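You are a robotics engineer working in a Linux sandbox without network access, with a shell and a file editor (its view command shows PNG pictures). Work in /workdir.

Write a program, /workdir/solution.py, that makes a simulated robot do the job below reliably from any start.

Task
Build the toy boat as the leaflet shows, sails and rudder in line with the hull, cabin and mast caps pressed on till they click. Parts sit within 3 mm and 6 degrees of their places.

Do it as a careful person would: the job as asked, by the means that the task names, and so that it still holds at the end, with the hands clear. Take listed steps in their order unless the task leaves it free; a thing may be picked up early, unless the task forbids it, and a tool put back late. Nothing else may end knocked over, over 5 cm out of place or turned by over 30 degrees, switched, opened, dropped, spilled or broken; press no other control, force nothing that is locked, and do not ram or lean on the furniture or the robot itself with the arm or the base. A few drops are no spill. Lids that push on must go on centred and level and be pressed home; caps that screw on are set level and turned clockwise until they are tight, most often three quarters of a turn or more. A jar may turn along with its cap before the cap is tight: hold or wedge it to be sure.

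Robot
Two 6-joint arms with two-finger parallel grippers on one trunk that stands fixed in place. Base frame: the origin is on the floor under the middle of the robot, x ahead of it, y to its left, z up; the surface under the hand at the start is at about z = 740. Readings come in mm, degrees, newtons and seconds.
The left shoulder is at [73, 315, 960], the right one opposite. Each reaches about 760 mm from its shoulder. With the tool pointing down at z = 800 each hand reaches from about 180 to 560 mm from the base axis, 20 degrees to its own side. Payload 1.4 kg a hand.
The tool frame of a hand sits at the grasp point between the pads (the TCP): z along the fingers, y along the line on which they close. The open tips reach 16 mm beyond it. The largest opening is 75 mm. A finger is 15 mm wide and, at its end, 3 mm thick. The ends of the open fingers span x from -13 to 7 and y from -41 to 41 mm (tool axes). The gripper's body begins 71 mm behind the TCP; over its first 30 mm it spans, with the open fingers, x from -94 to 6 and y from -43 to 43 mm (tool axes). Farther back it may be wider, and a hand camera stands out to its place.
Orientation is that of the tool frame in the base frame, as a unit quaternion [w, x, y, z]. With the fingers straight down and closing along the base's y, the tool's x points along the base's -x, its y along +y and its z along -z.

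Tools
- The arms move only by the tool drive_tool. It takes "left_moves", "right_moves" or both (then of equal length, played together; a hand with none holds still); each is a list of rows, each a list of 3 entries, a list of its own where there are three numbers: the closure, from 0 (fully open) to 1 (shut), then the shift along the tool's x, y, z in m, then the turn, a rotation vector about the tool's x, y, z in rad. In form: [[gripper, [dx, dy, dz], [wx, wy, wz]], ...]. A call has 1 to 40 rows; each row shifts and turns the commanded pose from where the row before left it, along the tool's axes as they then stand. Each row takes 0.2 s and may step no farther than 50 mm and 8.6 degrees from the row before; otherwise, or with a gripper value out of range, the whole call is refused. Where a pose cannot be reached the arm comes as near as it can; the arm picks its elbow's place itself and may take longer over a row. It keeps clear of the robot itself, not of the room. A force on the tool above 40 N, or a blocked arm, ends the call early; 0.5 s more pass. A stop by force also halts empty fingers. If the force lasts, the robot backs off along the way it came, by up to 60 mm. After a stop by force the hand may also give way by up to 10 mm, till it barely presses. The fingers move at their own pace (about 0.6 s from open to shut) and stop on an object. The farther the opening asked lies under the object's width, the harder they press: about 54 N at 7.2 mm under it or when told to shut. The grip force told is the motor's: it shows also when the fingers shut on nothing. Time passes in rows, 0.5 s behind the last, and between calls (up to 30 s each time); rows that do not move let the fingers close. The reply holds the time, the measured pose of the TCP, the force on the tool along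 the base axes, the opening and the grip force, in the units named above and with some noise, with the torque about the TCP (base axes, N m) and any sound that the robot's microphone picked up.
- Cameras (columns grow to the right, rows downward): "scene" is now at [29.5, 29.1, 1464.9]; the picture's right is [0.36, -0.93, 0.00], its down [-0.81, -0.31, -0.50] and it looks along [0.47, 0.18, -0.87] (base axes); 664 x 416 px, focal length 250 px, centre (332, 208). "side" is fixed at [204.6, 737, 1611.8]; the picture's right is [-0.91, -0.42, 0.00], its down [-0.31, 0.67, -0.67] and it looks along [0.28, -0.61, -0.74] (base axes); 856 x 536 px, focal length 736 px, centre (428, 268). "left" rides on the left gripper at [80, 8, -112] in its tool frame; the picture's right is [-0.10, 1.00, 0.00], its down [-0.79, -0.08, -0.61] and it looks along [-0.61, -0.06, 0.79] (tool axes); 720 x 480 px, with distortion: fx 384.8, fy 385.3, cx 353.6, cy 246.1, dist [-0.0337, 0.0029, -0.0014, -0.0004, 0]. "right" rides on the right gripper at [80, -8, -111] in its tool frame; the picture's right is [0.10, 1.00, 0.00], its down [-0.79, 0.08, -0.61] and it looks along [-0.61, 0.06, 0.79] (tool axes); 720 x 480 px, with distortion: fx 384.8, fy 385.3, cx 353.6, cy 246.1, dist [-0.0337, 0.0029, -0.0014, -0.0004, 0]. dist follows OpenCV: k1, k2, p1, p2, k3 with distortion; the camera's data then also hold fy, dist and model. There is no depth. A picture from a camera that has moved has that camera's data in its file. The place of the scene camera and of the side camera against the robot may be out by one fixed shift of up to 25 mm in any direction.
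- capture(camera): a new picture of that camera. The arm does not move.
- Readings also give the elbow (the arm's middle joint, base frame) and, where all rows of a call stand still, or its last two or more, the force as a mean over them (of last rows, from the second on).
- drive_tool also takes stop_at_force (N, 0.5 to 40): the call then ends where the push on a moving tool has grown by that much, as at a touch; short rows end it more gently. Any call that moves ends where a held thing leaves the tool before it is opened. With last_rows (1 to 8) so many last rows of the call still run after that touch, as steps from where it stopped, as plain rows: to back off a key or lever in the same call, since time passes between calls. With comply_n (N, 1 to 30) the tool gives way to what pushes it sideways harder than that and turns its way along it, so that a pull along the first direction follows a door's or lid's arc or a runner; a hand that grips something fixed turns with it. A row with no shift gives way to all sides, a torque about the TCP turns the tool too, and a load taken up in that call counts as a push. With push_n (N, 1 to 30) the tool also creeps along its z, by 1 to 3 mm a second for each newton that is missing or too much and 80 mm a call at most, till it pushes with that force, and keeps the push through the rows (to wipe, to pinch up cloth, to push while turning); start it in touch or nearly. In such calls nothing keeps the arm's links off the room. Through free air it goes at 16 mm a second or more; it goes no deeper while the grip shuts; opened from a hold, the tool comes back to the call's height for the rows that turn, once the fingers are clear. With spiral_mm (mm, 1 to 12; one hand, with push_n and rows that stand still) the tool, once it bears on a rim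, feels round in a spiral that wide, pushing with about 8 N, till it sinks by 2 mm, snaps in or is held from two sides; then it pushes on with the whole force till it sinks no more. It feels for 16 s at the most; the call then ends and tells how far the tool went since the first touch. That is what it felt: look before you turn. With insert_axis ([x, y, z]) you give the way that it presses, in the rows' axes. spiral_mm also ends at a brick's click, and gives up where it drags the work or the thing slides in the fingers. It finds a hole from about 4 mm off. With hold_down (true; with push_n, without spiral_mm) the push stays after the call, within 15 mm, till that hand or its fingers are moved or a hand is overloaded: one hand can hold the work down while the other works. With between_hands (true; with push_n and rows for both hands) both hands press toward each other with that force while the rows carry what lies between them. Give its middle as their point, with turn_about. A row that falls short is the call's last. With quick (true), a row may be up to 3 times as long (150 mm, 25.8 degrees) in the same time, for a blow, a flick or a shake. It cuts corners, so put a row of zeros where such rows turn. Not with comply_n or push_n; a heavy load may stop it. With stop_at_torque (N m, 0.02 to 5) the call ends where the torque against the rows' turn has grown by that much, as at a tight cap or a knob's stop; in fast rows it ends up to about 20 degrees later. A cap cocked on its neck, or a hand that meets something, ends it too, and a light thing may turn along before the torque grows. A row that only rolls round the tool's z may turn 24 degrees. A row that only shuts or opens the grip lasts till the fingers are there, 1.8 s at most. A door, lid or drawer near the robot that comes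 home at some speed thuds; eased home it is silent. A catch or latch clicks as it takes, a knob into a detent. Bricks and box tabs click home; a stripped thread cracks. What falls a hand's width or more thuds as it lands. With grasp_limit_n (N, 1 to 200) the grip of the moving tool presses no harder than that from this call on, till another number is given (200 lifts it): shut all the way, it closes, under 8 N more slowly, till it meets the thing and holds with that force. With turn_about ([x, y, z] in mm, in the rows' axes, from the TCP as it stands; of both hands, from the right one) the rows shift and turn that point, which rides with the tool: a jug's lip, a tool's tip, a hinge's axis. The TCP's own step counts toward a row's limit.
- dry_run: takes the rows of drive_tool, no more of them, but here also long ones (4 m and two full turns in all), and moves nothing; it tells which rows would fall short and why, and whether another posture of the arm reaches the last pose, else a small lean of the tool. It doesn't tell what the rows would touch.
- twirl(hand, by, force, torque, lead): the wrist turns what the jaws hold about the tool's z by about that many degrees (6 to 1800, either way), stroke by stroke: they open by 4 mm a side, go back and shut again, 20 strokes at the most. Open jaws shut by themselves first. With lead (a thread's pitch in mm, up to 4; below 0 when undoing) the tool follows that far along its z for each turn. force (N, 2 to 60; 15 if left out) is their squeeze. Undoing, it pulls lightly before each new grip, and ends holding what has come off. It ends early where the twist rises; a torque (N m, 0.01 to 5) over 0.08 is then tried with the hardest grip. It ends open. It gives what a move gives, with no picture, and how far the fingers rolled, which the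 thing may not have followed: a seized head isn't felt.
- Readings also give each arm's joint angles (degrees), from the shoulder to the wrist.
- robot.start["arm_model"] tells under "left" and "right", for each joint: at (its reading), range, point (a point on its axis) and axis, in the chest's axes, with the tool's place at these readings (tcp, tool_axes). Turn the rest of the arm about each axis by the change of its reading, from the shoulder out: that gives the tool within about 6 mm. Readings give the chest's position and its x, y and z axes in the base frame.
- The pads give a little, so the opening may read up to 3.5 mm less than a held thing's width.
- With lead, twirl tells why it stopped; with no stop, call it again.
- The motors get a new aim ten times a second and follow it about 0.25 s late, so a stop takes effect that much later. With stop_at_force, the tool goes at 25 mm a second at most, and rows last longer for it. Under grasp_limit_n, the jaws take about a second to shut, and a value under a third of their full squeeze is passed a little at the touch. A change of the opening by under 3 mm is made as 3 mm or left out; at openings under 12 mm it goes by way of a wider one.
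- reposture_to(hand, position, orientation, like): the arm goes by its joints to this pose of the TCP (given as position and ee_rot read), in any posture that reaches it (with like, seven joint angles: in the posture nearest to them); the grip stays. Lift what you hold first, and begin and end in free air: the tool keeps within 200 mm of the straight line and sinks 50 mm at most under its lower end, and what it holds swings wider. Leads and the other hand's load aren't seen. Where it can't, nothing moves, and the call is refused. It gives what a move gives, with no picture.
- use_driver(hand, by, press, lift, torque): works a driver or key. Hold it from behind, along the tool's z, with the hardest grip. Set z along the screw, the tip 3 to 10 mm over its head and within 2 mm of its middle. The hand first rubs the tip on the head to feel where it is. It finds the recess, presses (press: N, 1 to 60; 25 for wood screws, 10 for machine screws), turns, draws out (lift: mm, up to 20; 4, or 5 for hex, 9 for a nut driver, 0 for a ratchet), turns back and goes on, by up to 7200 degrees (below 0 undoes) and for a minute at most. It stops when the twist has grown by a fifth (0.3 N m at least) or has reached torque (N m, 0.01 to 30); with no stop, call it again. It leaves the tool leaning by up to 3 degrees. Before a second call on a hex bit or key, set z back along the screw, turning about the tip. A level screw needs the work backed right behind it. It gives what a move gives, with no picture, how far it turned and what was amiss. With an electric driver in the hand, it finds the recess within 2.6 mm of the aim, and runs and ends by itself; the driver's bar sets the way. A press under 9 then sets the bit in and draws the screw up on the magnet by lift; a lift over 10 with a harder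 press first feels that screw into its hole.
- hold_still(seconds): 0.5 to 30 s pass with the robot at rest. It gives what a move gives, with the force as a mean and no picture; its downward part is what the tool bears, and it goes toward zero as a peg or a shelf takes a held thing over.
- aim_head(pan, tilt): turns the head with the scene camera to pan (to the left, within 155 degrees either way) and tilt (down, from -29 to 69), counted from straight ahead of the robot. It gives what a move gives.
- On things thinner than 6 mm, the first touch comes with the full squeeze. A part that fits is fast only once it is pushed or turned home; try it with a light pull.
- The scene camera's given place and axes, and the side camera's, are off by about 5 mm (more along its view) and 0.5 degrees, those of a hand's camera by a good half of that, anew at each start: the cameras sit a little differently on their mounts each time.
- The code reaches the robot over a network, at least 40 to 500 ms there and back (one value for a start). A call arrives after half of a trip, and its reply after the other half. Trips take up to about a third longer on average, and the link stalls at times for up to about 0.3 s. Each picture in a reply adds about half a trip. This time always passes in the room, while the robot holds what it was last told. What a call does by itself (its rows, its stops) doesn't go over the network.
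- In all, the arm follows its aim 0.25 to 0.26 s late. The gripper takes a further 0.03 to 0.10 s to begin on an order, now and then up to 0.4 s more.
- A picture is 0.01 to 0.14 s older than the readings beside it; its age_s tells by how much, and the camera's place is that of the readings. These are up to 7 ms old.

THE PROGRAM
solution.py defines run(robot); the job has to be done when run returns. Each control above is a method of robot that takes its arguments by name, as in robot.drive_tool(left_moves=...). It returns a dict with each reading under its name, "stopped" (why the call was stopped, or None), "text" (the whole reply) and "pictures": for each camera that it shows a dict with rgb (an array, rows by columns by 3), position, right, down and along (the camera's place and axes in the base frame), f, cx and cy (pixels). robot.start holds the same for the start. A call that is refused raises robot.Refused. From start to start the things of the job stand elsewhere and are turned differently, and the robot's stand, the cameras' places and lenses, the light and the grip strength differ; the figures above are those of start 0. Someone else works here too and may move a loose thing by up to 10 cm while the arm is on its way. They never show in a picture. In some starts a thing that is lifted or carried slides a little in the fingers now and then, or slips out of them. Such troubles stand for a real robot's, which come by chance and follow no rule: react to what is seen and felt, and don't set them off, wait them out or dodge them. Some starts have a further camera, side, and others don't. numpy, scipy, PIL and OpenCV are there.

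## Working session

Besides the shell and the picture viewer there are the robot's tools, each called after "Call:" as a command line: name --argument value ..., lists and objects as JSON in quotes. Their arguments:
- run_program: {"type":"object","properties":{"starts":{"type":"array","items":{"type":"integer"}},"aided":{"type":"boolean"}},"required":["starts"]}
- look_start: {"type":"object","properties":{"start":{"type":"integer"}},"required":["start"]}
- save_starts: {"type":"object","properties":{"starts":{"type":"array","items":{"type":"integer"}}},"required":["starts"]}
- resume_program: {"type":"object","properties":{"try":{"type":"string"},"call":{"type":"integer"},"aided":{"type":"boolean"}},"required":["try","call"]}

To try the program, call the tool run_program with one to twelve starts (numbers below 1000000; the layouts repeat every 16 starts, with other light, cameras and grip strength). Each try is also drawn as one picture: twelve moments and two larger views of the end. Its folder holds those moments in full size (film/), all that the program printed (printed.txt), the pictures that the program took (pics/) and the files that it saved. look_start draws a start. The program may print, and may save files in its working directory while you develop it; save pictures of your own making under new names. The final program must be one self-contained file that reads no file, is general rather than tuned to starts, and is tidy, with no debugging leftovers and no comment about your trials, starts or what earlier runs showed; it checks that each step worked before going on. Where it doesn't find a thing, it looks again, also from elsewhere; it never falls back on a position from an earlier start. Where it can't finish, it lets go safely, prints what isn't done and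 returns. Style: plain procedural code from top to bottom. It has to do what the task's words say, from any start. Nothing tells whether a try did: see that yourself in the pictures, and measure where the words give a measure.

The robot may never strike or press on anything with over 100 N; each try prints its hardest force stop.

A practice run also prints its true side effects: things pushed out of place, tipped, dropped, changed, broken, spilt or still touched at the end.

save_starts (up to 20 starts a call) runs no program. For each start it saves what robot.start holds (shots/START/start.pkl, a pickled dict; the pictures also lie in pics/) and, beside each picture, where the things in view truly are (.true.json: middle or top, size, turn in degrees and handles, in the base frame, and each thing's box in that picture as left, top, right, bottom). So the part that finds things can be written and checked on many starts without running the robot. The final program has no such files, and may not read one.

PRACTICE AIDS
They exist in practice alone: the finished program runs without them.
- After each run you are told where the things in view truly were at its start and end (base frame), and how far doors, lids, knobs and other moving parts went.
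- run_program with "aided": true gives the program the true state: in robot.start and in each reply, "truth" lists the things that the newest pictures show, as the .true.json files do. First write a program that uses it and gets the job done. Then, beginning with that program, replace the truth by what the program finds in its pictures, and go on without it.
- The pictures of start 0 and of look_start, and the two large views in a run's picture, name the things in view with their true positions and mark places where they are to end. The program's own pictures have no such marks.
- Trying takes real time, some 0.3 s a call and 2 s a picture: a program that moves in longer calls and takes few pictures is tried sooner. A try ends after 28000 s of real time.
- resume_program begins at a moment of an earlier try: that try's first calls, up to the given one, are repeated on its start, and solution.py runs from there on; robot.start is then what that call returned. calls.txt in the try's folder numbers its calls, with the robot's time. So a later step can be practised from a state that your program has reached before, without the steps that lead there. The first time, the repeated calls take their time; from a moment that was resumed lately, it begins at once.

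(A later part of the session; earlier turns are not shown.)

```bash
cd /workdir && cat src/f_look.py
```

```text
# ---------------------------------------------------------------- looking

TABLE_AREA = np.array([[225.0, -680.0], [715.0, 700.0]])


def make_view(picture, eye, camera):
    """A picture with its camera's data, its colours scaled so that the table is a plain grey of 1."""
    view = Bag(rgb=picture["rgb"].astype(np.float32), fx=picture["f"], fy=picture.get("fy", picture["f"]),
               cx=picture["cx"], cy=picture["cy"], dist=np.array(picture.get("dist", [0] * 5), float), eye=eye, maps={},
               arms=None)
    pixels = project(view, grid(range(260, 720, 15), range(-560, 600, 15), [TABLE]))
    colours = sample(view.rgb, pixels)[inside(view, pixels)]
    grey = colours[(colours.min(1) > 0.75 * colours.max(1)) & (colours.min(1) > 65)]
    if len(grey) > 30:
        camera.balance = np.median(grey, 0)
    view.rgb /= camera.balance
    return view


def snap(cell, arm):
    picture = cell.robot.capture(camera=arm.name)["pictures"][arm.name]
    set_reading(arm, arm.skew @ camera_pose(picture) @ inv(arm.mount))
    return make_view(picture, arm.eye, arm)


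def snap_scene(cell):
    picture = cell.robot.capture(camera="scene")["pictures"]["scene"]
    cell.head.eye.T = camera_pose(picture)
    return make_view(picture, loosen(cell.head.eye, 3, 0.4), cell.head)


def family(cell, thing):
    """A thing and all that sits on it."""
    return [t for t in cell.things if thing in lineage(t)]


def unsettle(cell, base, mm):
    """A thing on the table may have shifted by about so much, and the rigging on it may have swayed."""
    stir(base, (mm, mm, 0), (0, 0, mm / 2))
    for part in family(cell, base):
        if part.home is not None and part.parent:
            stir(part, 0, (0, 0, mm / 2) if part.period else (mm / 6, mm / 6, 0))


def in_sight(cell, view):
    """All that may show in a picture."""
    arms = view.arms or [body for arm in cell.arms for body in arm.hand + arm.limbs * (view.eye is not arm.eye)]
    return [t for t in cell.things if t.known] + arms


def reaches_for(view, bodies):
    """How far to search for edges, round by round, given how well the bodies' places are known."""
    pixels = max(np.linalg.norm(doubt(body, view.eye) * np.r_[1, 1, 1, np.full(3, size_of(body) / 70)]) * view.fx
                 / np.linalg.norm(world(body)[:3, 3] - world(view.eye)[:3, 3]) for body in bodies)
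    return [reach for reach in (20, 14, 10) if reach < 2.2 * pixels] + [6, 4, 2]


def size_of(body):
    return max(np.linalg.norm(s.v, axis=1).max() for s in body.shape)


def upright(T):
    return T[2, 2] > 0.9


def on_table(thing, T, mm, degrees):
    """Note that a thing rests about here on the table."""
    thing.parent, thing.T, thing.known = None, T, True
    lying = 1 - upright(T)
    loosen(thing, (mm, mm, 0.2 + lying), (0.1 + 2 * lying, 0.1 + 2 * lying, degrees), pose(middle(thing), T[:3, :3].T))


def middle(thing):
    corners = np.vstack([s.v for s in thing.shape])
    return (corners.min(0) + corners.max(0)) / 2


def resting(thing, turn):
    """The pose, over the point of the table under its middle, of a thing that rests there turned in this way."""
    T = pose(R=rot(turn)) @ pose(-middle(thing) * np.any(turn))
    return pose(-apply(T, np.vstack([s.v for s in thing.shape]))[:, 2].min() * UP) @ T


def sweep(cell, view, thing, area, rest):
    """Poses within an area of the table at which a thing, resting in this way, matches the colours."""
    bodies, was = family(cell, thing), (thing.parent, thing.T)
    thing.parent, thing.T = None, rest
    corners = np.vstack([apply(world(b), s.v) for b in bodies for s in b.shape])
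    level, radius = TABLE + min(0.7 * corners[:, 2].max(), 40), np.linalg.norm(corners, axis=1).max()
    step = np.clip(radius / 14, 2.0, 6.0)
    pad = int(1.5 * radius / step) + 4
    xs, ys = (np.arange(area[0, i] - pad * step, area[1, i] + pad * step, step) for i in (0, 1))
    cells = grid(xs, ys, [level])
    pixels, p = project(view, cells), apply(inv(world(view.eye)), cells)
    rays, seen = p[:, :2] / np.maximum(p[:, 2:], 1), inside(view, pixels) & (p[:, 2] > 20)
    hidden = cast(view, [b for b in in_sight(cell, view) if b not in bodies and b.name != "limb"], rays[seen])[0]
    seen[seen] = hidden > p[seen, 2] - 12
    paints = {PAINT[s.paint] for b in bodies for s in b.shape} - {PAINT["dark"]}
    maps = {k: (sample(likeness(view, k), pixels) * seen).reshape(len(xs), -1) for k in paints}
    rays, seen, found = rays.reshape(len(xs), -1, 2), seen.reshape(len(xs), -1), []
    tiles = [np.array_split(np.arange(pad, len(a) - pad), 1 + int((len(a) - 2 * pad) * step / 260)) for a in (xs, ys)]
    yaws = range(0, max(thing.period, 1) if abs(rest[2, 2]) > 0.9 else 360, 10 if radius > 60 else 15)
    for rows, columns in ((r, c) for r in tiles[0] for c in tiles[1]):
        window = np.s_[rows[0] - pad:rows[-1] + pad + 1, columns[0] - pad:columns[-1] + pad + 1]
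        if not any(m[window].max() > 0.4 for m in maps.values()):
            continue
        i, j = rows[len(rows) // 2], columns[len(columns) // 2]
        for yaw in yaws:
            thing.T = placed(xs[i], ys[j], TABLE, yaw) @ rest
            paint = cast(view, bodies, rays[i - pad:i + pad + 1, j - pad:j + pad + 1].reshape(-1, 2))[1].reshape(2 * pad + 1, -1)
            score = 0
            for k in paints:
                mask = (paint == k).astype(np.uint8)
                ring = cv2.dilate(mask, np.ones((7, 7), np.uint8)) * (paint == 0)
                if mask.any():
                    kernel = (mask - ring * min(mask.sum() / max(ring.sum(), 1), 2.0)) / (paint > 0).sum()
                    score = score + cv2.matchTemplate(maps[k][window], kernel.astype(np.float32), cv2.TM_CCORR)
            if np.ndim(score):
                peaks = (score == cv2.dilate(score, np.ones((7, 7), np.uint8))) & (score > 0.15)
                found += [(score[a, b], placed(xs[rows[a]], ys[columns[b]], TABLE, yaw) @ rest) for a, b in np.argwhere(peaks)]
    thing.parent, thing.T = was
    best = []
    for score, T in sorted(found, key=lambda entry: -entry[0]):
        if len(best) < 4 and score > 0.6 * (best[0][0] if best else 0) and all(apart(T, other) > 50 for _, other in best):
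            best.append((score, T))
    return best


def has_room(cell, thing):
    """Whether a part, where it is thought to be, stays out of all other things."""
    points = apply(world(thing), np.vstack([skin(thing.shape, 10), middle(thing)]))
    others = [t for t in cell.things if t.known and t is not thing]
    return thing in (cell.hull, cell.block) or gaps(points[None], 0, others).min() > -5


def seek(cell, view, thing, area=TABLE_AREA, rests=(pose(),)):
    """Search a picture for a thing that rests on the table in one of these ways. Returns whether it was found."""
    bodies, memory, best = family(cell, thing), remember(), None
    for body in bodies:
        body.known = True
    shown = in_sight(cell, view)
    for score, T in [entry for rest in rests for entry in sweep(cell, view, thing, area, rest)]:
        on_table(thing, T, 40, 8)
        large = size_of(thing) * view.fx > 25 * np.linalg.norm((T - world(view.eye))[:3, 3])
        lines = fit([(view, bodies, shown)], (10, 6, 4, 3, 2) if large else (5, 3, 2, 2))
        good, share = support(lines, bodies)
        note("seek", thing, score, good, share, view, lines)
        merit, share = share + score + 0.15 * upright(T), max(share, support(lines, [thing])[1] - 0.1)
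        if good >= 12 and share > 0.72 and merit > (best[0] if best else 0) and has_room(cell, thing):
            best = merit, remember()
        recall(memory)
    if best:
        recall(best[1])
    for body in bodies:
        body.known = best is not None
    return best is not None


def match(cell, views, things):
    """Fit these things, with all that sits on them, in all the pictures at once."""
    bodies = [body for thing in things for body in family(cell, thing) if body.known]
    lines = fit([(view, bodies, in_sight(cell, view)) for view in views],
                max((reaches_for(view, bodies) for view in views), key=len))
    note("look", views, lines, bodies)
    return lines


def belied(lines, thing):
    """Whether the pictures show that a thing is not where it is thought to be."""
    good, share = support(lines, [thing])
    expected = sum(o.weight.sum() for o in lines if o.body is thing)
    return expected >= 12 and share < (0.5 if thing.parent else 0.66)


def belied_once(lines, thing):
    """Whether any one of the pictures shows so."""
    return any(belied([o], thing) for o in lines)


def regain(cell, views, thing):
    """Find how a thing has slid and swung between the fingers. Most likely it has sunk a little."""
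    slides = grid(span(15, 3), [0], span(24, 3), [0], span(60, 4), [0])
    moves, tool_axes, memory = thing.pivot @ twist(slides) @ inv(thing.pivot), thing.T @ thing.pivot, remember()
    unlikely = 0.004 * np.linalg.norm(slides + np.r_[7 * world(thing.parent)[2, :3], 0, 0, 0], axis=1)
    score, guesses = -unlikely, []
    for view in views:
        T = inv(world(view.eye)) @ world(thing)
        score = score + rate(view, [thing], in_sight(cell, view), T @ moves @ inv(T), 2.0)
    for i in (unlikely.argmin() if k == 0 else score.argmax() for k in range(7)):
        score[np.linalg.norm(slides - slides[i], axis=1) < 9] = -np.inf
        thing.T = thing.T @ moves[i]
        loosen(thing, (3, 0.5, 3), (2.5, 4, 3.5), inv(thing.T) @ tool_axes)
        guess = remember()
        guesses.append((support(match(cell, views, [thing]), [thing])[1] - unlikely[i], guess))
        note("guess", slides[i, ::2], "%.2f" % guesses[-1][0])
        recall(memory)
    recall(max(guesses, key=lambda entry: entry[0])[1])


def study(cell, views, things):
    """Fit things on the table or in a hand, and find anew those that have moved. Returns the outlines."""
    memory = remember()
    for mm in (0, 4):  # the second time with allowance for a jump in the joints' play
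        for view in views:
            stir(view.eye.parent, mm, mm / 4)
        lines = match(cell, views, things)
        amiss = [thing for thing in things if (belied_once if thing.parent else belied)(lines, thing)]
        swayed = [mast for mast in cell.masts if mast.parent is cell.hull and belied_once(lines, family(cell, mast)[-1])]
        if not amiss + swayed:
            return lines
        recall(memory)
        if all(thing.parent for thing in amiss):
            break
    for mast in swayed:
        mast.T = placed(*mast.T[:3, 3], yaw_of(mast.T))
        loosen(mast, 0.3, (2.2, 2.2, 0))
    for thing in amiss:
        was = thing.T
        if thing.parent:
            regain(cell, views, thing)
            continue
        if not any(seek(cell, view, thing, was[:2, 3] + [[-130], [130]], thing.rests) for view in views):
            raise Trouble(f"the {thing.name} is not where it was")
        turn = yaw_of(inv(was) @ thing.T)
        if upright(was) and upright(thing.T):
            thing.T = thing.T @ spun(wrap(turn, thing.period or 0.01) - turn)
        if apart(thing.T, was) > 16:
            raise Trouble(f"the {thing.name} has been moved")
    return match(cell, views, things)


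def look(cell, arms, things):
    return study(cell, [snap(cell, arm) for arm in arms], things)


def seen_on(cell, arms, thing, base, poses):
    """Whether these arms' cameras show a thing at one of these poses on another thing. If so, it is noted there."""
    views, memory, was = [snap(cell, arm) for arm in arms], remember(), (thing.parent, thing.known)
    thing.parent, thing.known, scores = base, True, []
    for thing.T in poses:
        scores.append(sum(rate(view, [thing], in_sight(cell, view), pose()[None])[0] for view in views))
    thing.T, play = poses[np.argmax(scores)], 0.4 if base.parent else 1.2
    loosen(thing, (play, play, 1.5), (play, play, 4 * bool(thing.period)), pose(middle(thing) * UP * bool(base.parent)))
    good, share = support(study(cell, views, [root_of(base)]), [thing])
    note("seen on", thing.name, base.name, good, "%.2f" % share)
    if good >= 12 and share > 0.6:
        return True
    recall(memory)
    thing.parent, thing.known = was
    return False


def look_round(cell, spot, **wishes):
    """Take one arm after the other to places from which it sees a spot, and name it there."""
    for swing in (0, 50, -50):
        for arm in sorted(cell.arms, key=lambda a: np.linalg.norm(spot - a.stand[:3, 3])):
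            travel(cell, other(cell, arm), PARKED)
            if go_look(cell, arm, spot, heading=bearing(arm, spot) + swing, **wishes):
                yield arm
                break


def seen_in_rack(cell, mast):
    """Whether a mast is seen in its hole in the block, where a jolt may have left it leaning and riding high."""
    leans, mouth = grid([0], [0], range(0, 24, 4), span(27, 1.5), span(27, 1.5), [0]), pose((0, 0, 26))
    moves, score, arms = mouth @ pose(R=rot(leans[:, 3:])) @ pose(leans[:, :3]) @ inv(mouth), 0, []
    for arm in look_round(cell, apply(world(cell.block) @ mast.home, (0, 0, 100))):
        view, arms, straight = snap(cell, arm), [arm], frame(mast.home, cell.block, mast.shape)
        unsettle(cell, cell.block, 3)
        study(cell, [view], [cell.block])
        T = inv(world(view.eye)) @ world(straight)
        score = score + rate(view, [straight], in_sight(cell, view) + [straight], T @ moves @ inv(T))
    note("leans", leans[np.argmax(score)], np.max(score))
    return arms and seen_on(cell, arms, mast, cell.block, [mast.home @ moves[score.argmax()]])


def lose(thing):
    """Note that a thing is no longer where it was thought to be."""
    thing.parent, thing.T, thing.known = None, world(thing), False


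def sight_landmarks(cell, arm, marks):
    """Learn the camera's mount from the open fingers, and the arm's errors from known things. Returns the view."""
    view = snap(cell, arm)
    shown = in_sight(cell, view)
    lines = fit([(view, arm.fingers, shown)], (20, 14, 10, 6, 4, 2) if doubt(arm.eye, arm.tool).max() > 1 else (4, 2))
    note("look", [view], lines, arm.fingers)
    memory = remember()
    for degrees in (min(12.0, 1 + 3 * doubt(arm.eye)[3:].max()), 12.0):
        turn_roughly(view, marks, shown, degrees)
        lines = fit([(view, marks, shown)], (20, 14, 10, 6, 4, 2))
        note("look", [view], lines, marks)
        good, share = support(lines, marks)
        if good > 80 and share > 0.6:
            return view
        recall(memory)
    return None


def survey(cell):
    """Find all things of the job, and learn by them how far the arms' readings are out."""
    left, right = cell.arms
    for arm in cell.arms:
        arm.closure = 0.0
        travel(cell, arm, PARKED)
    for pan, tilt in ((10, 56), (28, 52), (-15, 58), (5, 46)):
        cell.robot.aim_head(pan=pan, tilt=tilt)
        view = snap_scene(cell)
        if all([thing.known or seek(cell, view, thing) for thing in (cell.block, cell.hull)]):
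            break
    else:
        raise Trouble("the hull or the rigging block is not to be seen")
    marks = [cell.hull] + family(cell, cell.block)
    loose = [cell.cabin, cell.ring, cell.ballast] + cell.caps
    for arm, spots in ((left, [cell.block, cell.hull, cell.hull]), (right, [cell.hull] * 3)):
        for thing, swing, pitch in zip(spots, (0, 45, -45), (20, 5, 25)):
            spot = world(thing)[:3, 3] + 40 * UP
            go_look(cell, arm, spot, distances=(330, 400, 470, 560), lowest=985, heading=bearing(arm, spot) + swing, pitch=pitch)
            view = sight_landmarks(cell, arm, marks)
            for part in loose if view else ():
                if not part.known:
                    seek(cell, view, part)
        travel(cell, arm, PARKED)


def bearing(arm, spot):
    return np.degrees(np.arctan2(*(spot - arm.stand[:3, 3])[1::-1]))


def pictures_of(cell, thing, spot):
    """Pictures of a spot from up to three sides, which stay valid when the arms move on."""
    views = []
    for eye, arm in zip(cell.eyes, look_round(cell, spot, distances=size_of(thing) + np.array([200, 250, 320]))):
        view, memory = snap(cell, arm), remember()
        marks = [t for t in (cell.hull, cell.block) if t.known and t is not thing and t.parent is None]
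        if marks and support(match(cell, [view], marks), marks)[1] < 0.6:
            recall(memory)
        view.arms = [frame(world(body), None, body.shape, body.name) for body in in_sight(cell, view) if body not in cell.things]
        eye.T, view.eye = world(arm.eye), loosen(eye, 2, 0.2)
        views.append(view)
    return views


def traces(cell, view, paints, points):
    """For each paint, how well each of these points in space goes with a picture; middling where that can't show it."""
    h, w = view.rgb.shape[:2]
    depth, expected, _ = cast(view, in_sight(cell, view), to_plane(view, grid(range(0, h, 2), range(0, w, 2))[:, ::-1] + 0.5))
    depth, expected = (a.reshape(h // 2, -1).repeat(2, 0).repeat(2, 1) for a in (np.minimum(depth, 9999), expected))
    tone = tones(cv2.GaussianBlur(view.rgb, (0, 0), 0.8))
    picture = Bag(maps={"tone": tone, "plain": np.minimum(unlike(tone, expected), unlike(tone, PAINT["table"]))})
    pixels = project(view, points)
    shown = inside(view, pixels) & (sample(depth.astype(np.float32), pixels) > apply(inv(world(view.eye)), points)[:, 2] - 4)
    return np.array([np.where(shown, sample(cv2.dilate(likeness(picture, k), np.ones((3, 3))), pixels), 0.35) for k in paints])


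def attitudes(cell, views, thing, spot):
    """Poses near a spot, in any attitude, at which a thing's colours agree with all the pictures."""
    skins = [(PAINT[s.paint], skin([s], size_of(thing) / 9)) for s in thing.shape if s.paint != "dark"]
    paints, kinds = np.unique(np.concatenate([np.full(len(p), k) for k, p in skins]), return_inverse=True)
    points = 0.9 * (np.vstack([p for _, p in skins]) - middle(thing))
    corner, size = np.r_[spot[:2] - 165, TABLE], np.array([111, 111, 40])
    cells = corner + 3 * grid(*map(range, size))
    fitness = np.exp(np.mean([np.log(traces(cell, view, paints, cells) + 0.04) for view in views], 0))
    chance = np.random.default_rng(0)

    def score(T):
        index = np.round((apply(T, points) - corner) / 3).astype(int)
        within = ((index >= 0) & (index < size)).all(-1)
        return (fitness[kinds, np.ravel_multi_index(np.moveaxis(index, -1, 0), size, mode="clip")] * within).mean(-1)

    weights = fitness.max(0) ** 10
    T = pose(cells[chance.choice(len(cells), 20000, p=weights / weights.sum())], Rotation.random(20000, chance).as_matrix())
    T = T @ pose(-chance.choice(points, len(T)))
    T = T[np.argsort(-score(T))[:300]]
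    for stride in np.geomspace(1, 0.1, 30):
        moves = chance.normal(0, stride, (len(T), 10, 6)) * np.repeat([size_of(thing) / 9, 20], 3) * (np.arange(10) > 0)[:, None]
        tries = T[:, None] @ twist(moves)
        T = tries[np.arange(len(T)), score(tries).argmax(1)]
    best = []
    for one in T[np.argsort(-score(T))]:
        axes = slice(0 if thing.period == 360 else 2, 3)
        if len(best) < 10 and all(np.abs((one - two)[:3, axes]).max() > 0.4 or np.abs(one - two).max() > 15 for two in best):
            best.append(one)
    return np.array(best) @ pose(-middle(thing))


def locate(cell, thing, spot):
    """Find a thing near a spot from several sides: resting on the table, or else leaning or lying on something."""
    views, bodies = pictures_of(cell, thing, spot), family(cell, thing)

    def merit():
        lines = fit([(view, bodies, in_sight(cell, view)) for view in views], (14, 10, 6, 4, 2))
        good, share = support(lines, [thing])
        note("look", views, lines, bodies)
        return share * good ** 0.3 * (good >= 20 and share > 0.7 and not belied_once(lines, thing) and has_room(cell, thing))

    for view in views:
        memory = remember()
        if seek(cell, view, thing, spot[:2] + [[-130], [130]], thing.rests) and merit():
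            return True
        recall(memory)
    thing.known, best = False, (0, remember())
    for T in attitudes(cell, views, thing, spot) if len(views) > 1 and thing not in (cell.hull, cell.block) else ():
        memory = remember()
        thing.T, thing.known = T, True
        loosen(thing, 4, 6, pose(middle(thing), T[:3, :3].T))
        best = max(best, (merit(), remember()), key=lambda entry: entry[0])
        note("attitude", apply(thing.T, middle(thing)), tilt_of(thing.T), yaw_of(thing.T), "%.2f" % best[0])
        recall(memory)
    recall(best[1])
    for body in bodies:
        body.known = best[0] > 0
    return thing.known


def search(cell, thing):
    """Look for a thing where it was last, then over the whole table, and then at the hull and the block."""
    last = apply(thing.T, middle(thing))
    spots = [(560, -330), (340, -330), (600, -50), (360, -20), (600, 200), (340, 200), (520, 500)]
    spots = [last[:2]] * bool(thing.T[2, 3]) + sorted(spots, key=lambda p: np.linalg.norm(p - last[:2]))
    for number, spot in enumerate(np.c_[spots, np.full(len(spots), TABLE + 30)]):
        for arm in sorted(cell.arms, key=lambda a: np.linalg.norm(spot - a.stand[:3, 3])):
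            travel(cell, other(cell, arm), PARKED)
            if go_look(cell, arm, spot, distances=(330, 400, 470, 560), lowest=985, heading=bearing(arm, spot), pitch=0):
                if seek(cell, snap(cell, arm), thing, rests=thing.rests) and locate(cell, thing, apply(thing.T, middle(thing))):
                    return
        if number == 0 and locate(cell, thing, spot):
            return
    for base, x in ((cell.hull, -110), (cell.hull, 80), (cell.block, 0)):
        if base.known and locate(cell, thing, apply(world(base), (x, 0, 30))):
            return
    raise Trouble(f"the {thing.name} is not to be seen")
```

```bash
cd /workdir && cat src/g_hand.py
```

```text
# ---------------------------------------------------------------- picking and placing

NIP = pose((0, 0, -12))
AROUND = np.arange(-180, 180, 15)
PITCHES, STEEP_PITCHES = (-10, 0, 10, 20, 28, 36, 42, 47, 52, 60), np.array([42, 47, 52, 60, 75, 90, 128, 135])
HOVER = 22.0


def hold(nip, width, headings=(0,), swings=AROUND, rolls=(0,), spare=9.0, squeeze=200, cost=0.0):
    """A way to hold a thing: the fingertips close on the point nip, on one of the headings in the thing's axes.

    The hand may come turned by one of the swings and rolls; the thing then turns to fit the fingers.
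    """
    return Bag(nip=np.array(nip, float), width=width, headings=headings, skews=grid(swings, rolls), spare=spare,
               squeeze=squeeze, cost=cost)


def strain(arm, tools, lift, opening, bodies):
    """How awkward it is to take the tool straight down to each of these poses; infinite where it can't be done."""
    q = joints_for(arm, raised(tools.reshape(-1, 1, 4, 4), np.array([0, 0.4, 1]) * lift))
    room = leeway(q).min(1)
    cost = np.where(room > 0, 6 / (np.abs(room) + 3), np.inf)
    able = np.flatnonzero(room > 0)
    for k in np.array_split(able, 1 + len(able) // 60) if len(able) and bodies else ():
        gap = arm_gaps(arm, q[k].reshape(-1, 6), opening, bodies).reshape(len(k), 3, -1).min(1)
        cost[k] += np.where(gap.min(1) > 0.8, (15 / (gap[:, :-1] ** 2 + 1)).sum(1), np.inf)
    return cost.reshape(tools.shape[:-2])


def takes(cell, arm, thing, way):
    """The grips of a way to hold a thing; for each, the best pose to pick it with and what that costs."""
    if any(thing.parent is a.tool for a in cell.arms):
        grip = inv(thing.T)[None]
        return grip, world(thing) @ grip, np.array([0 if arm.held is thing and arm.way is way else np.inf])
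    options = grid(way.headings, PITCHES if upright(world(thing)) else np.r_[STEEP_PITCHES, -STEEP_PITCHES])
    grips = aimed(way.nip, options[:, 0], options[:, 1]) @ NIP
    skews = spun(way.skews[:, 0]) @ pose(way.nip, rot(way.skews[:, 1:] * (1, 0, 0))) @ pose(-way.nip)
    tools = world(thing) @ skews @ grips[:, None]
    cost = strain(arm, tools, thing.lift, min(way.width + 2 * way.spare, WIDE), obstacles(cell))
    cost += (way.skews[:, 0] / 35) ** 2 * bool(thing.period) + (tools[..., 2, 1] / 0.15) ** 2
    foot = apply(inv(grips @ arm.mount), [(0, 0, -thing.lead - 4)])
    cost += way.cost + ((options[:, 1:] - 20) / 30) ** 2 + 2.5 * (np.abs(foot[..., 1]) > 0.6 * foot[..., 2])
    best = cost.argmin(1), np.arange(len(cost))
    return grips, tools[best[::-1]], cost[best[::-1]]


def plan_move(cell, thing, seats, costs, lift, in_turn=False, watched=0.0):
    """The best arm and grip to take a thing to one of the seats, each with its cost; None if there is none.

    With in_turn, each seat is reached by way of those before it. watched is the cost of having the two hands'
    cameras look at the seat along the same line.
    """
    best, bodies = None, [b for b in obstacles(cell) if b not in family(cell, thing)]
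    for arm, way in ((a, w) for a in cell.arms for w in thing.holds):
        grips, tools, taking = takes(cell, arm, thing, way)
        able = np.flatnonzero(np.isfinite(taking))
        if len(able) and len(seats):
            ends = seats @ grips[able, None]
            leaving = strain(arm, ends, lift, min(way.width + 12, WIDE), bodies)
            total = taking[able, None] + costs + (np.maximum.accumulate(leaving, 1) if in_turn else leaving)
            total += watched * (1 - (ends[..., :2, 1] @ unit((seats[0] - other(cell, arm).stand)[:2, 3])) ** 2)
            i, j = np.unravel_index(total.argmin(), total.shape)
            if total[i, j] < (best.cost if best else np.inf):
                best = Bag(arm=arm, way=way, grip=grips[able[i]], tool=inv(world(thing)) @ tools[able[i]],
                           seat=seats[j], cost=total[i, j])
    return best


def plan_step(cell, step):
    """The best way to take a step's part to its seat, turned as little as may be."""
    turns, period = np.array(step.turns, float), step.part.period
    costs = (wrap(turns, period) / 25) ** 2 if period else 0 * turns
    return plan_move(cell, step.part, world(step.seat) @ spun(turns), costs, step.mouth + step.guide + HOVER - 6,
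                     watched=4.0 if step.mast else 1.0)


def grasp(cell, thing, plan):
    """Bring the fingers round a thing, by sight, and close them."""
    arm, way, base = plan.arm, plan.way, root_of(thing)
    travel(cell, other(cell, arm), PARKED)
    arm.closure = 1 - min(way.width + 2 * way.spare, WIDE) / WIDE
    travel(cell, arm, joints_for(arm, raised(world(thing) @ plan.tool, thing.lift)))
    if thing.parent:
        stir(thing, 0.3, (0.5, 0.5, 4 * (thing.period == 360)))
    elif thing is not cell.hull:  # an arm that reaches far out sags, so the table's level is less sure against it
        stir(thing, 5 * (1 - world(arm.tool)[2, 2] ** 2) * UP, 0)
    for mm in (4, 1):
        unsettle(cell, base, mm)
        lines = look(cell, [arm], [base])
        for part in [thing] + [mast for mast in cell.masts if mast.parent is base is cell.block]:
            if part.parent and mm > 1 and belied(lines, part) and (part is thing or support(lines, [part])[1] < 0.2):
                lose(part)
                raise Trouble(f"the {part.name} is not where it was")
        reach(cell, arm, raised(world(thing) @ plan.tool, 22))
    slide(cell, arm, raised(world(thing) @ plan.tool, 7))
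    slide(cell, arm, world(thing) @ plan.tool, pace=4)
    note("at grip", thing.name, untwist(inv(world(thing) @ plan.tool) @ world(arm.tool)))
    if apart(world(arm.tool), world(thing) @ plan.tool) > 7:
        raise Trouble(f"the fingers are blocked at the {thing.name}")
    set_opening(cell, arm, 0, grasp_limit_n=way.squeeze)
    note("gripped", arm.opening, way.width)
    if not way.width - 4 < arm.opening < way.width + 2.5:
        set_opening(cell, arm, way.width + 2 * way.spare)
        reach(cell, arm, raised(world(arm.tool), thing.lift), 5)
        if not thing.parent or thing.parent is cell.block:
            lose(thing)
        raise Trouble(f"the fingers missed the {thing.name}")
    nip = apply(inv(world(arm.tool)) @ world(thing), way.nip) * (1, 0, 1)
    thing.parent, thing.T = arm.tool, inv(plan.grip)
    thing.T[:3, 3] += nip - apply(thing.T, way.nip)
    loosen(thing, (1.5, 0.7, 1.5), (1.5 + 20 * abs(world(arm.tool)[2, 1]), 2, 3), inv(thing.T) @ inv(NIP))
    arm.held, arm.way = thing, way


def look_at_load(cell, arms, things=(), mm=3.0):
    """Look at what the first of the arms holds, which may have slid in its fingers, and at these further things."""
    thing = arms[0].held
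    stir(thing, mm * np.array([1, 0.1, 1]), mm * np.array([0.2, 1.4, 0.2]))
    sink = np.r_[(world(thing) @ thing.pivot)[2, :3] * 6 * (mm > 1), 0, 0, 0]
    BELIEF.cover[np.ix_(thing.slots, thing.slots)] += np.outer(sink, sink)
    look(cell, arms, [thing, *things])
    note("in hand", thing, arms[0], mm)


def pick(cell, thing, plan):
    """Take a thing and lift it clear, unless the hand holds it already."""
    arm = plan.arm
    if not arm.held:
        way_out = world(thing)[:3, 2] if thing.parent else UP
        grasp(cell, thing, plan)
        top = pose(thing.lift * way_out) @ world(arm.tool)
        slide(cell, arm, top, pace=8)
        reach(cell, arm, top, 5)
        if plan.way.squeeze < 200:
            set_opening(cell, arm, 0, grasp_limit_n=200)
    look_at_load(cell, [arm])


def let_go(cell, arm, parent, clear):
    """Open the fingers and draw the hand straight up. The thing that it held now sits on the parent."""
    thing, arm.held = arm.held, None
    thing.parent, thing.T = parent, (inv(world(parent)) if parent else pose()) @ world(thing)
    set_opening(cell, arm, arm.way.width + 12)
    reach(cell, arm, raised(world(arm.tool), clear), 5)


def check_reach(cell, thing, plan):
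    """Without a plan, a thing that is not in a hand has to be looked at anew."""
    if not plan:
        if not any(arm.held is thing for arm in cell.arms):
            lose(thing)
        raise Trouble(f"the {thing.name} is out of reach")


def shift(cell, thing, plan):
    """Take a thing to another place on the table."""
    check_reach(cell, thing, plan)
    arm = plan.arm
    pick(cell, thing, plan)
    travel(cell, arm, np.clip(joints_for(arm, raised(plan.seat, thing.lift) @ inv(thing.T)), LOW, HIGH))
    look_at_load(cell, [arm])
    reach(cell, arm, raised(plan.seat, 10) @ inv(thing.T))
    slide(cell, arm, raised(plan.seat, -5) @ inv(thing.T), pace=4)
    note("down", world(thing)[:3, 3], tilt_of(world(thing)))
    let_go(cell, arm, None, 45)
    on_table(thing, pose(np.r_[thing.T[:2, 3], plan.seat[2, 3]], plan.seat[:3, :3]), 3, 3)
    look(cell, [arm], [thing])


def misfit(thing, seat):
    """How far a thing's leading end lies beside the axis of its seat, how high the thing is over it, and its turn."""
    T = inv(world(seat)) @ world(thing)
    return Bag(aside=apply(T, (0, 0, -thing.lead))[:2], height=T[2, 3], tilt=tilt_of(T),
               turn=wrap(yaw_of(T), thing.period) if thing.period else 0.0)


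def over(thing, seat, height):
    """The pose of the tool at which the thing in its fingers is so high over a seat."""
    return raised(world(seat), height) @ inv(thing.T)


def entrance(step, seat):
    """A seat, shifted under the tip of its mast if it has one, for a mast leans a little in its socket."""
    tip = apply(inv(world(seat)) @ world(step.mast), (0, 0, 150)) if step.mast else np.zeros(3)
    return frame(pose(tip * (1, 1, 0)), seat)


def watch(cell, arm, seat, step, line):
    """Bring the other arm to where it sees the mouth of a seat across a line. Returns the arms that look."""
    helper, mouth = other(cell, arm), apply(world(seat), (0, 0, step.mouth - step.part.lead + 8))
    avoid = ghost(arm, over(step.part, seat, 0)) + ghost(arm, over(step.part, seat, step.clear))
    return [arm] + [helper] * go_look(cell, helper, mouth, across=np.degrees(np.arctan2(line[1], line[0])), avoid=avoid)


def swoop(cell, arm, origin, seat, start, end, pace, force):
    """Come straight down over a seat. With an origin, the hand first goes from there to the start.

    Returns the posture last aimed at, and whether the hand was held back.
    """
    heights = np.linspace(start, end, 2 + int((start - end) / pace))
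    q = joints_for(arm, over(arm.held, seat, heights))
    if origin is not None:
        follow(cell, arm, np.linspace(origin, q[0], 4))
    stopped = follow(cell, arm, q, stop_at_force=force)["stopped"]
    height = misfit(arm.held, seat).height
    return q[np.abs(heights - height).argmin() if stopped else -1], bool(stopped) or height > end + 3


def lower(cell, arm, seat, step):
    """Take the part in a hand down into its seat by sight. Returns the arms that look on.

    Each correction is followed by a run-up, so that the joints' friction acts alike. A hand that bears on the rim
    is bent aside, so it is corrected from where it was aimed rather than from where it is.
    """
    thing, base, target = step.part, root_of(seat), step.mast or seat
    arms = watch(cell, arm, seat, step, (world(seat) - world(arm.eye))[:2, 3])
    unsettle(cell, base, 3)
    if step.mast:
        stir(step.mast, 0.1, (1.5, 1.5, 0))
    look_at_load(cell, arms, [base])
    aim, stuck, misses, waited = arm.q, False, 0, 0
    for force in np.linspace(12, 24, 30):
        off = misfit(thing, entrance(step, seat))
        variances, lines = np.linalg.eigh(spread(thing, target)[:2, :2])
        line, sight = world(thing)[:2, :2] @ lines[:, 1], unit((world(seat) - world(arms[-1].eye))[:2, 3])
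        if step.mouth - 2.5 < off.height < step.mouth + 8 + step.guide and not stuck and variances[1] > 0.5 and abs(line @ sight) > 0.7:
            arms = watch(cell, arm, seat, step, line)
            look(cell, arms, [thing, base])
        if not stuck:
            at_rest = entrance(step, seat)
        elif step.mast or np.linalg.norm(off.aside) < step.play:
            misses += 1
        mouth = frame(pose(rot(137.5 * misses * UP)[0] * 0.2 * (misses % 7)), at_rest)
        off, was_stuck = misfit(thing, entrance(step, seat) if stuck else mouth), stuck
        note("off", off.aside, off.height - step.mouth, off.tilt, off.turn, stuck, doubt(thing, target)[:3])
        if off.tilt > 12 and not stuck:
            raise Trouble(f"the {thing.name} has swung in the fingers")
        error = max(np.linalg.norm(off.aside), off.tilt / 2.5, abs(off.turn) / 2.5)
        entered = off.height < step.mouth - (2.5 if np.linalg.norm(off.aside) < 2 else 6)
        if entered and np.linalg.norm(off.aside) > 7:
            raise Trouble(f"the {thing.name} has come down beside its seat")
        if entered and off.height < (0.56 * step.mouth if step.click else 2.5):
            return arms
        if entered:
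            aim, stuck = swoop(cell, arm, arm.q, seat, off.height + 6 * stuck, max(off.height - 45, -2), 3.5, force)
        elif not stuck and off.height < step.mouth + 8 and error < step.play * min(1 + waited / 6, 1.85):
            aim, stuck = swoop(cell, arm, None, mouth, off.height, step.mouth - 5.5, 1.5, force)
            waited = 0
        else:
            hover = step.mouth + 4 + step.guide * (stuck or error > 2 or off.height > step.mouth + 20)
            origin = aim + (arm.q - aim) * (0 if stuck else 0.7 if error < 1.5 else 1)
            aim, stuck = swoop(cell, arm, origin, mouth, hover + 10, hover, 2.0, force)
            waited += 1
        stuck = stuck and misfit(thing, seat).height < step.mouth + step.guide + 2
        if step.mast:
            stir(step.mast, 0.1, np.array([1, 1, 0]) * (1.5 if stuck or was_stuck else 0.35))
        unsettle(cell, base, 0.4)
        look_at_load(cell, arms, [base], 1.0 if stuck else 0.3)
    step.jammed = True
    raise Trouble(f"the {thing.name} does not go in")


def press_home(cell, arm, step):
    """Press the part in a hand onto its seat; one that clicks, harder and harder till it does. Then ease off.

    Each joint is aimed ahead by what it will give way, and the hand is steered back over the seat with each stroke.
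    """
    thing, tool, first = arm.held, world(arm.tool), arm.q
    start, aim, give = world(thing)[:3, 3], first, softness(arm, world(thing)[:3, 3])

    def stroke(goal):
        reply = follow(cell, arm, np.vstack([np.linspace(aim, goal, 2 + int(np.abs(goal - aim).max() / 3)), goal]))
        note("pressed", goal - first, world(thing)[:3, 3] - start, rotvec(inv(tool) @ world(arm.tool)), misfit(thing, step.seat).height, arm.force, reply["stopped"])
        return goal, reply["stopped"]

    for _ in range(35):
        swerve = joints_for(arm, pose(np.r_[0.3 * arm.force[:2], world(thing)[2, 3] - start[2]]) @ tool) - arm.q
        aim, stopped = stroke(np.clip(aim + 2.5 * give + 0.7 * swerve, LOW - 4, HIGH + 4))
        height = misfit(thing, step.seat).height
        astray = height < -22 or arm.force[2] > 7 and height > step.mouth / 2
        if stopped or astray or (thing.fast or arm.force[2] > 34 if step.click else arm.force[2] > 8):
            break
    for _ in range(8):
        if arm.force[2] > 3:
            aim, _ = stroke(aim + (first - aim) * min(0.4, 8 / arm.force[2]))
    if astray and not thing.fast:
        raise Trouble(f"the {thing.name} is not in line with its seat")


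def insert(cell, step, plan):
    """Take a part to its seat and put it in. Returns the arms whose cameras see it there."""
    check_reach(cell, step.part, plan)
    arm, thing, base = plan.arm, step.part, root_of(step.seat)
    note("plan", thing.name, plan.arm.name, plan.cost, rotvec(plan.grip @ pose(R=DOWN)), yaw_of(plan.seat), plan.way.nip)
    seat = frame(inv(world(base)) @ plan.seat, base)
    pick(cell, thing, plan)
    fresh = plan_step(cell, step)
    if fresh:
        seat.T = inv(world(base)) @ fresh.seat
    elif apart(inv(thing.T @ pose(plan.way.nip)), pose(-plan.way.nip) @ plan.grip) > 14:
        raise Trouble(f"the {thing.name} has slid in the fingers")
    travel(cell, other(cell, arm), PARKED)
    travel(cell, arm, np.clip(joints_for(arm, over(thing, seat, step.mouth + step.guide + HOVER)), LOW, HIGH))
    thing.fast = False
    arms = lower(cell, arm, seat, step)
    if step.click and not thing.fast:
        press_home(cell, arm, step)
    let_go(cell, arm, base, step.clear)
    return arms


def adjust(cell, step, off):
    """Take hold of a part in its seat once more, turn it in line with the hull and press it down."""
    thing, base = step.part, root_of(step.seat)
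    turns = np.linspace(off.turn, 0, 2 + int(abs(off.turn) / 15)) if thing.period == 360 else np.array([off.turn])
    seats = world(thing) @ spun(turns - off.turn)
    plan = plan_move(cell, thing, seats, np.abs(turns) / 2, step.clear, in_turn=True)
    check_reach(cell, thing, plan)
    arm, goal = plan.arm, frame(inv(world(base)) @ plan.seat, base)
    note("adjust", thing.name, arm.name, plan.cost, off.turn, yaw_of(inv(world(step.seat)) @ plan.seat))
    grasp(cell, thing, plan)
    thing.fast = False
    for _ in range(4 * (thing.period == 360)):
        unsettle(cell, base, 1)
        look_at_load(cell, [arm], [base], 1.0)
        turn, axis = misfit(thing, goal).turn, pose(world(thing)[:3, 3])
        note("turn", turn)
        if abs(turn) < 1.2:
            break
        arc = axis @ spun(np.linspace(0, -turn, 3 + int(abs(turn) / 3))) @ inv(axis)
        follow(cell, arm, joints_for(arm, arc @ world(arm.tool)))
    if off.height > 1.5 or step.click:
        press_home(cell, arm, step)
    let_go(cell, arm, base, step.clear)
    return [arm]
```

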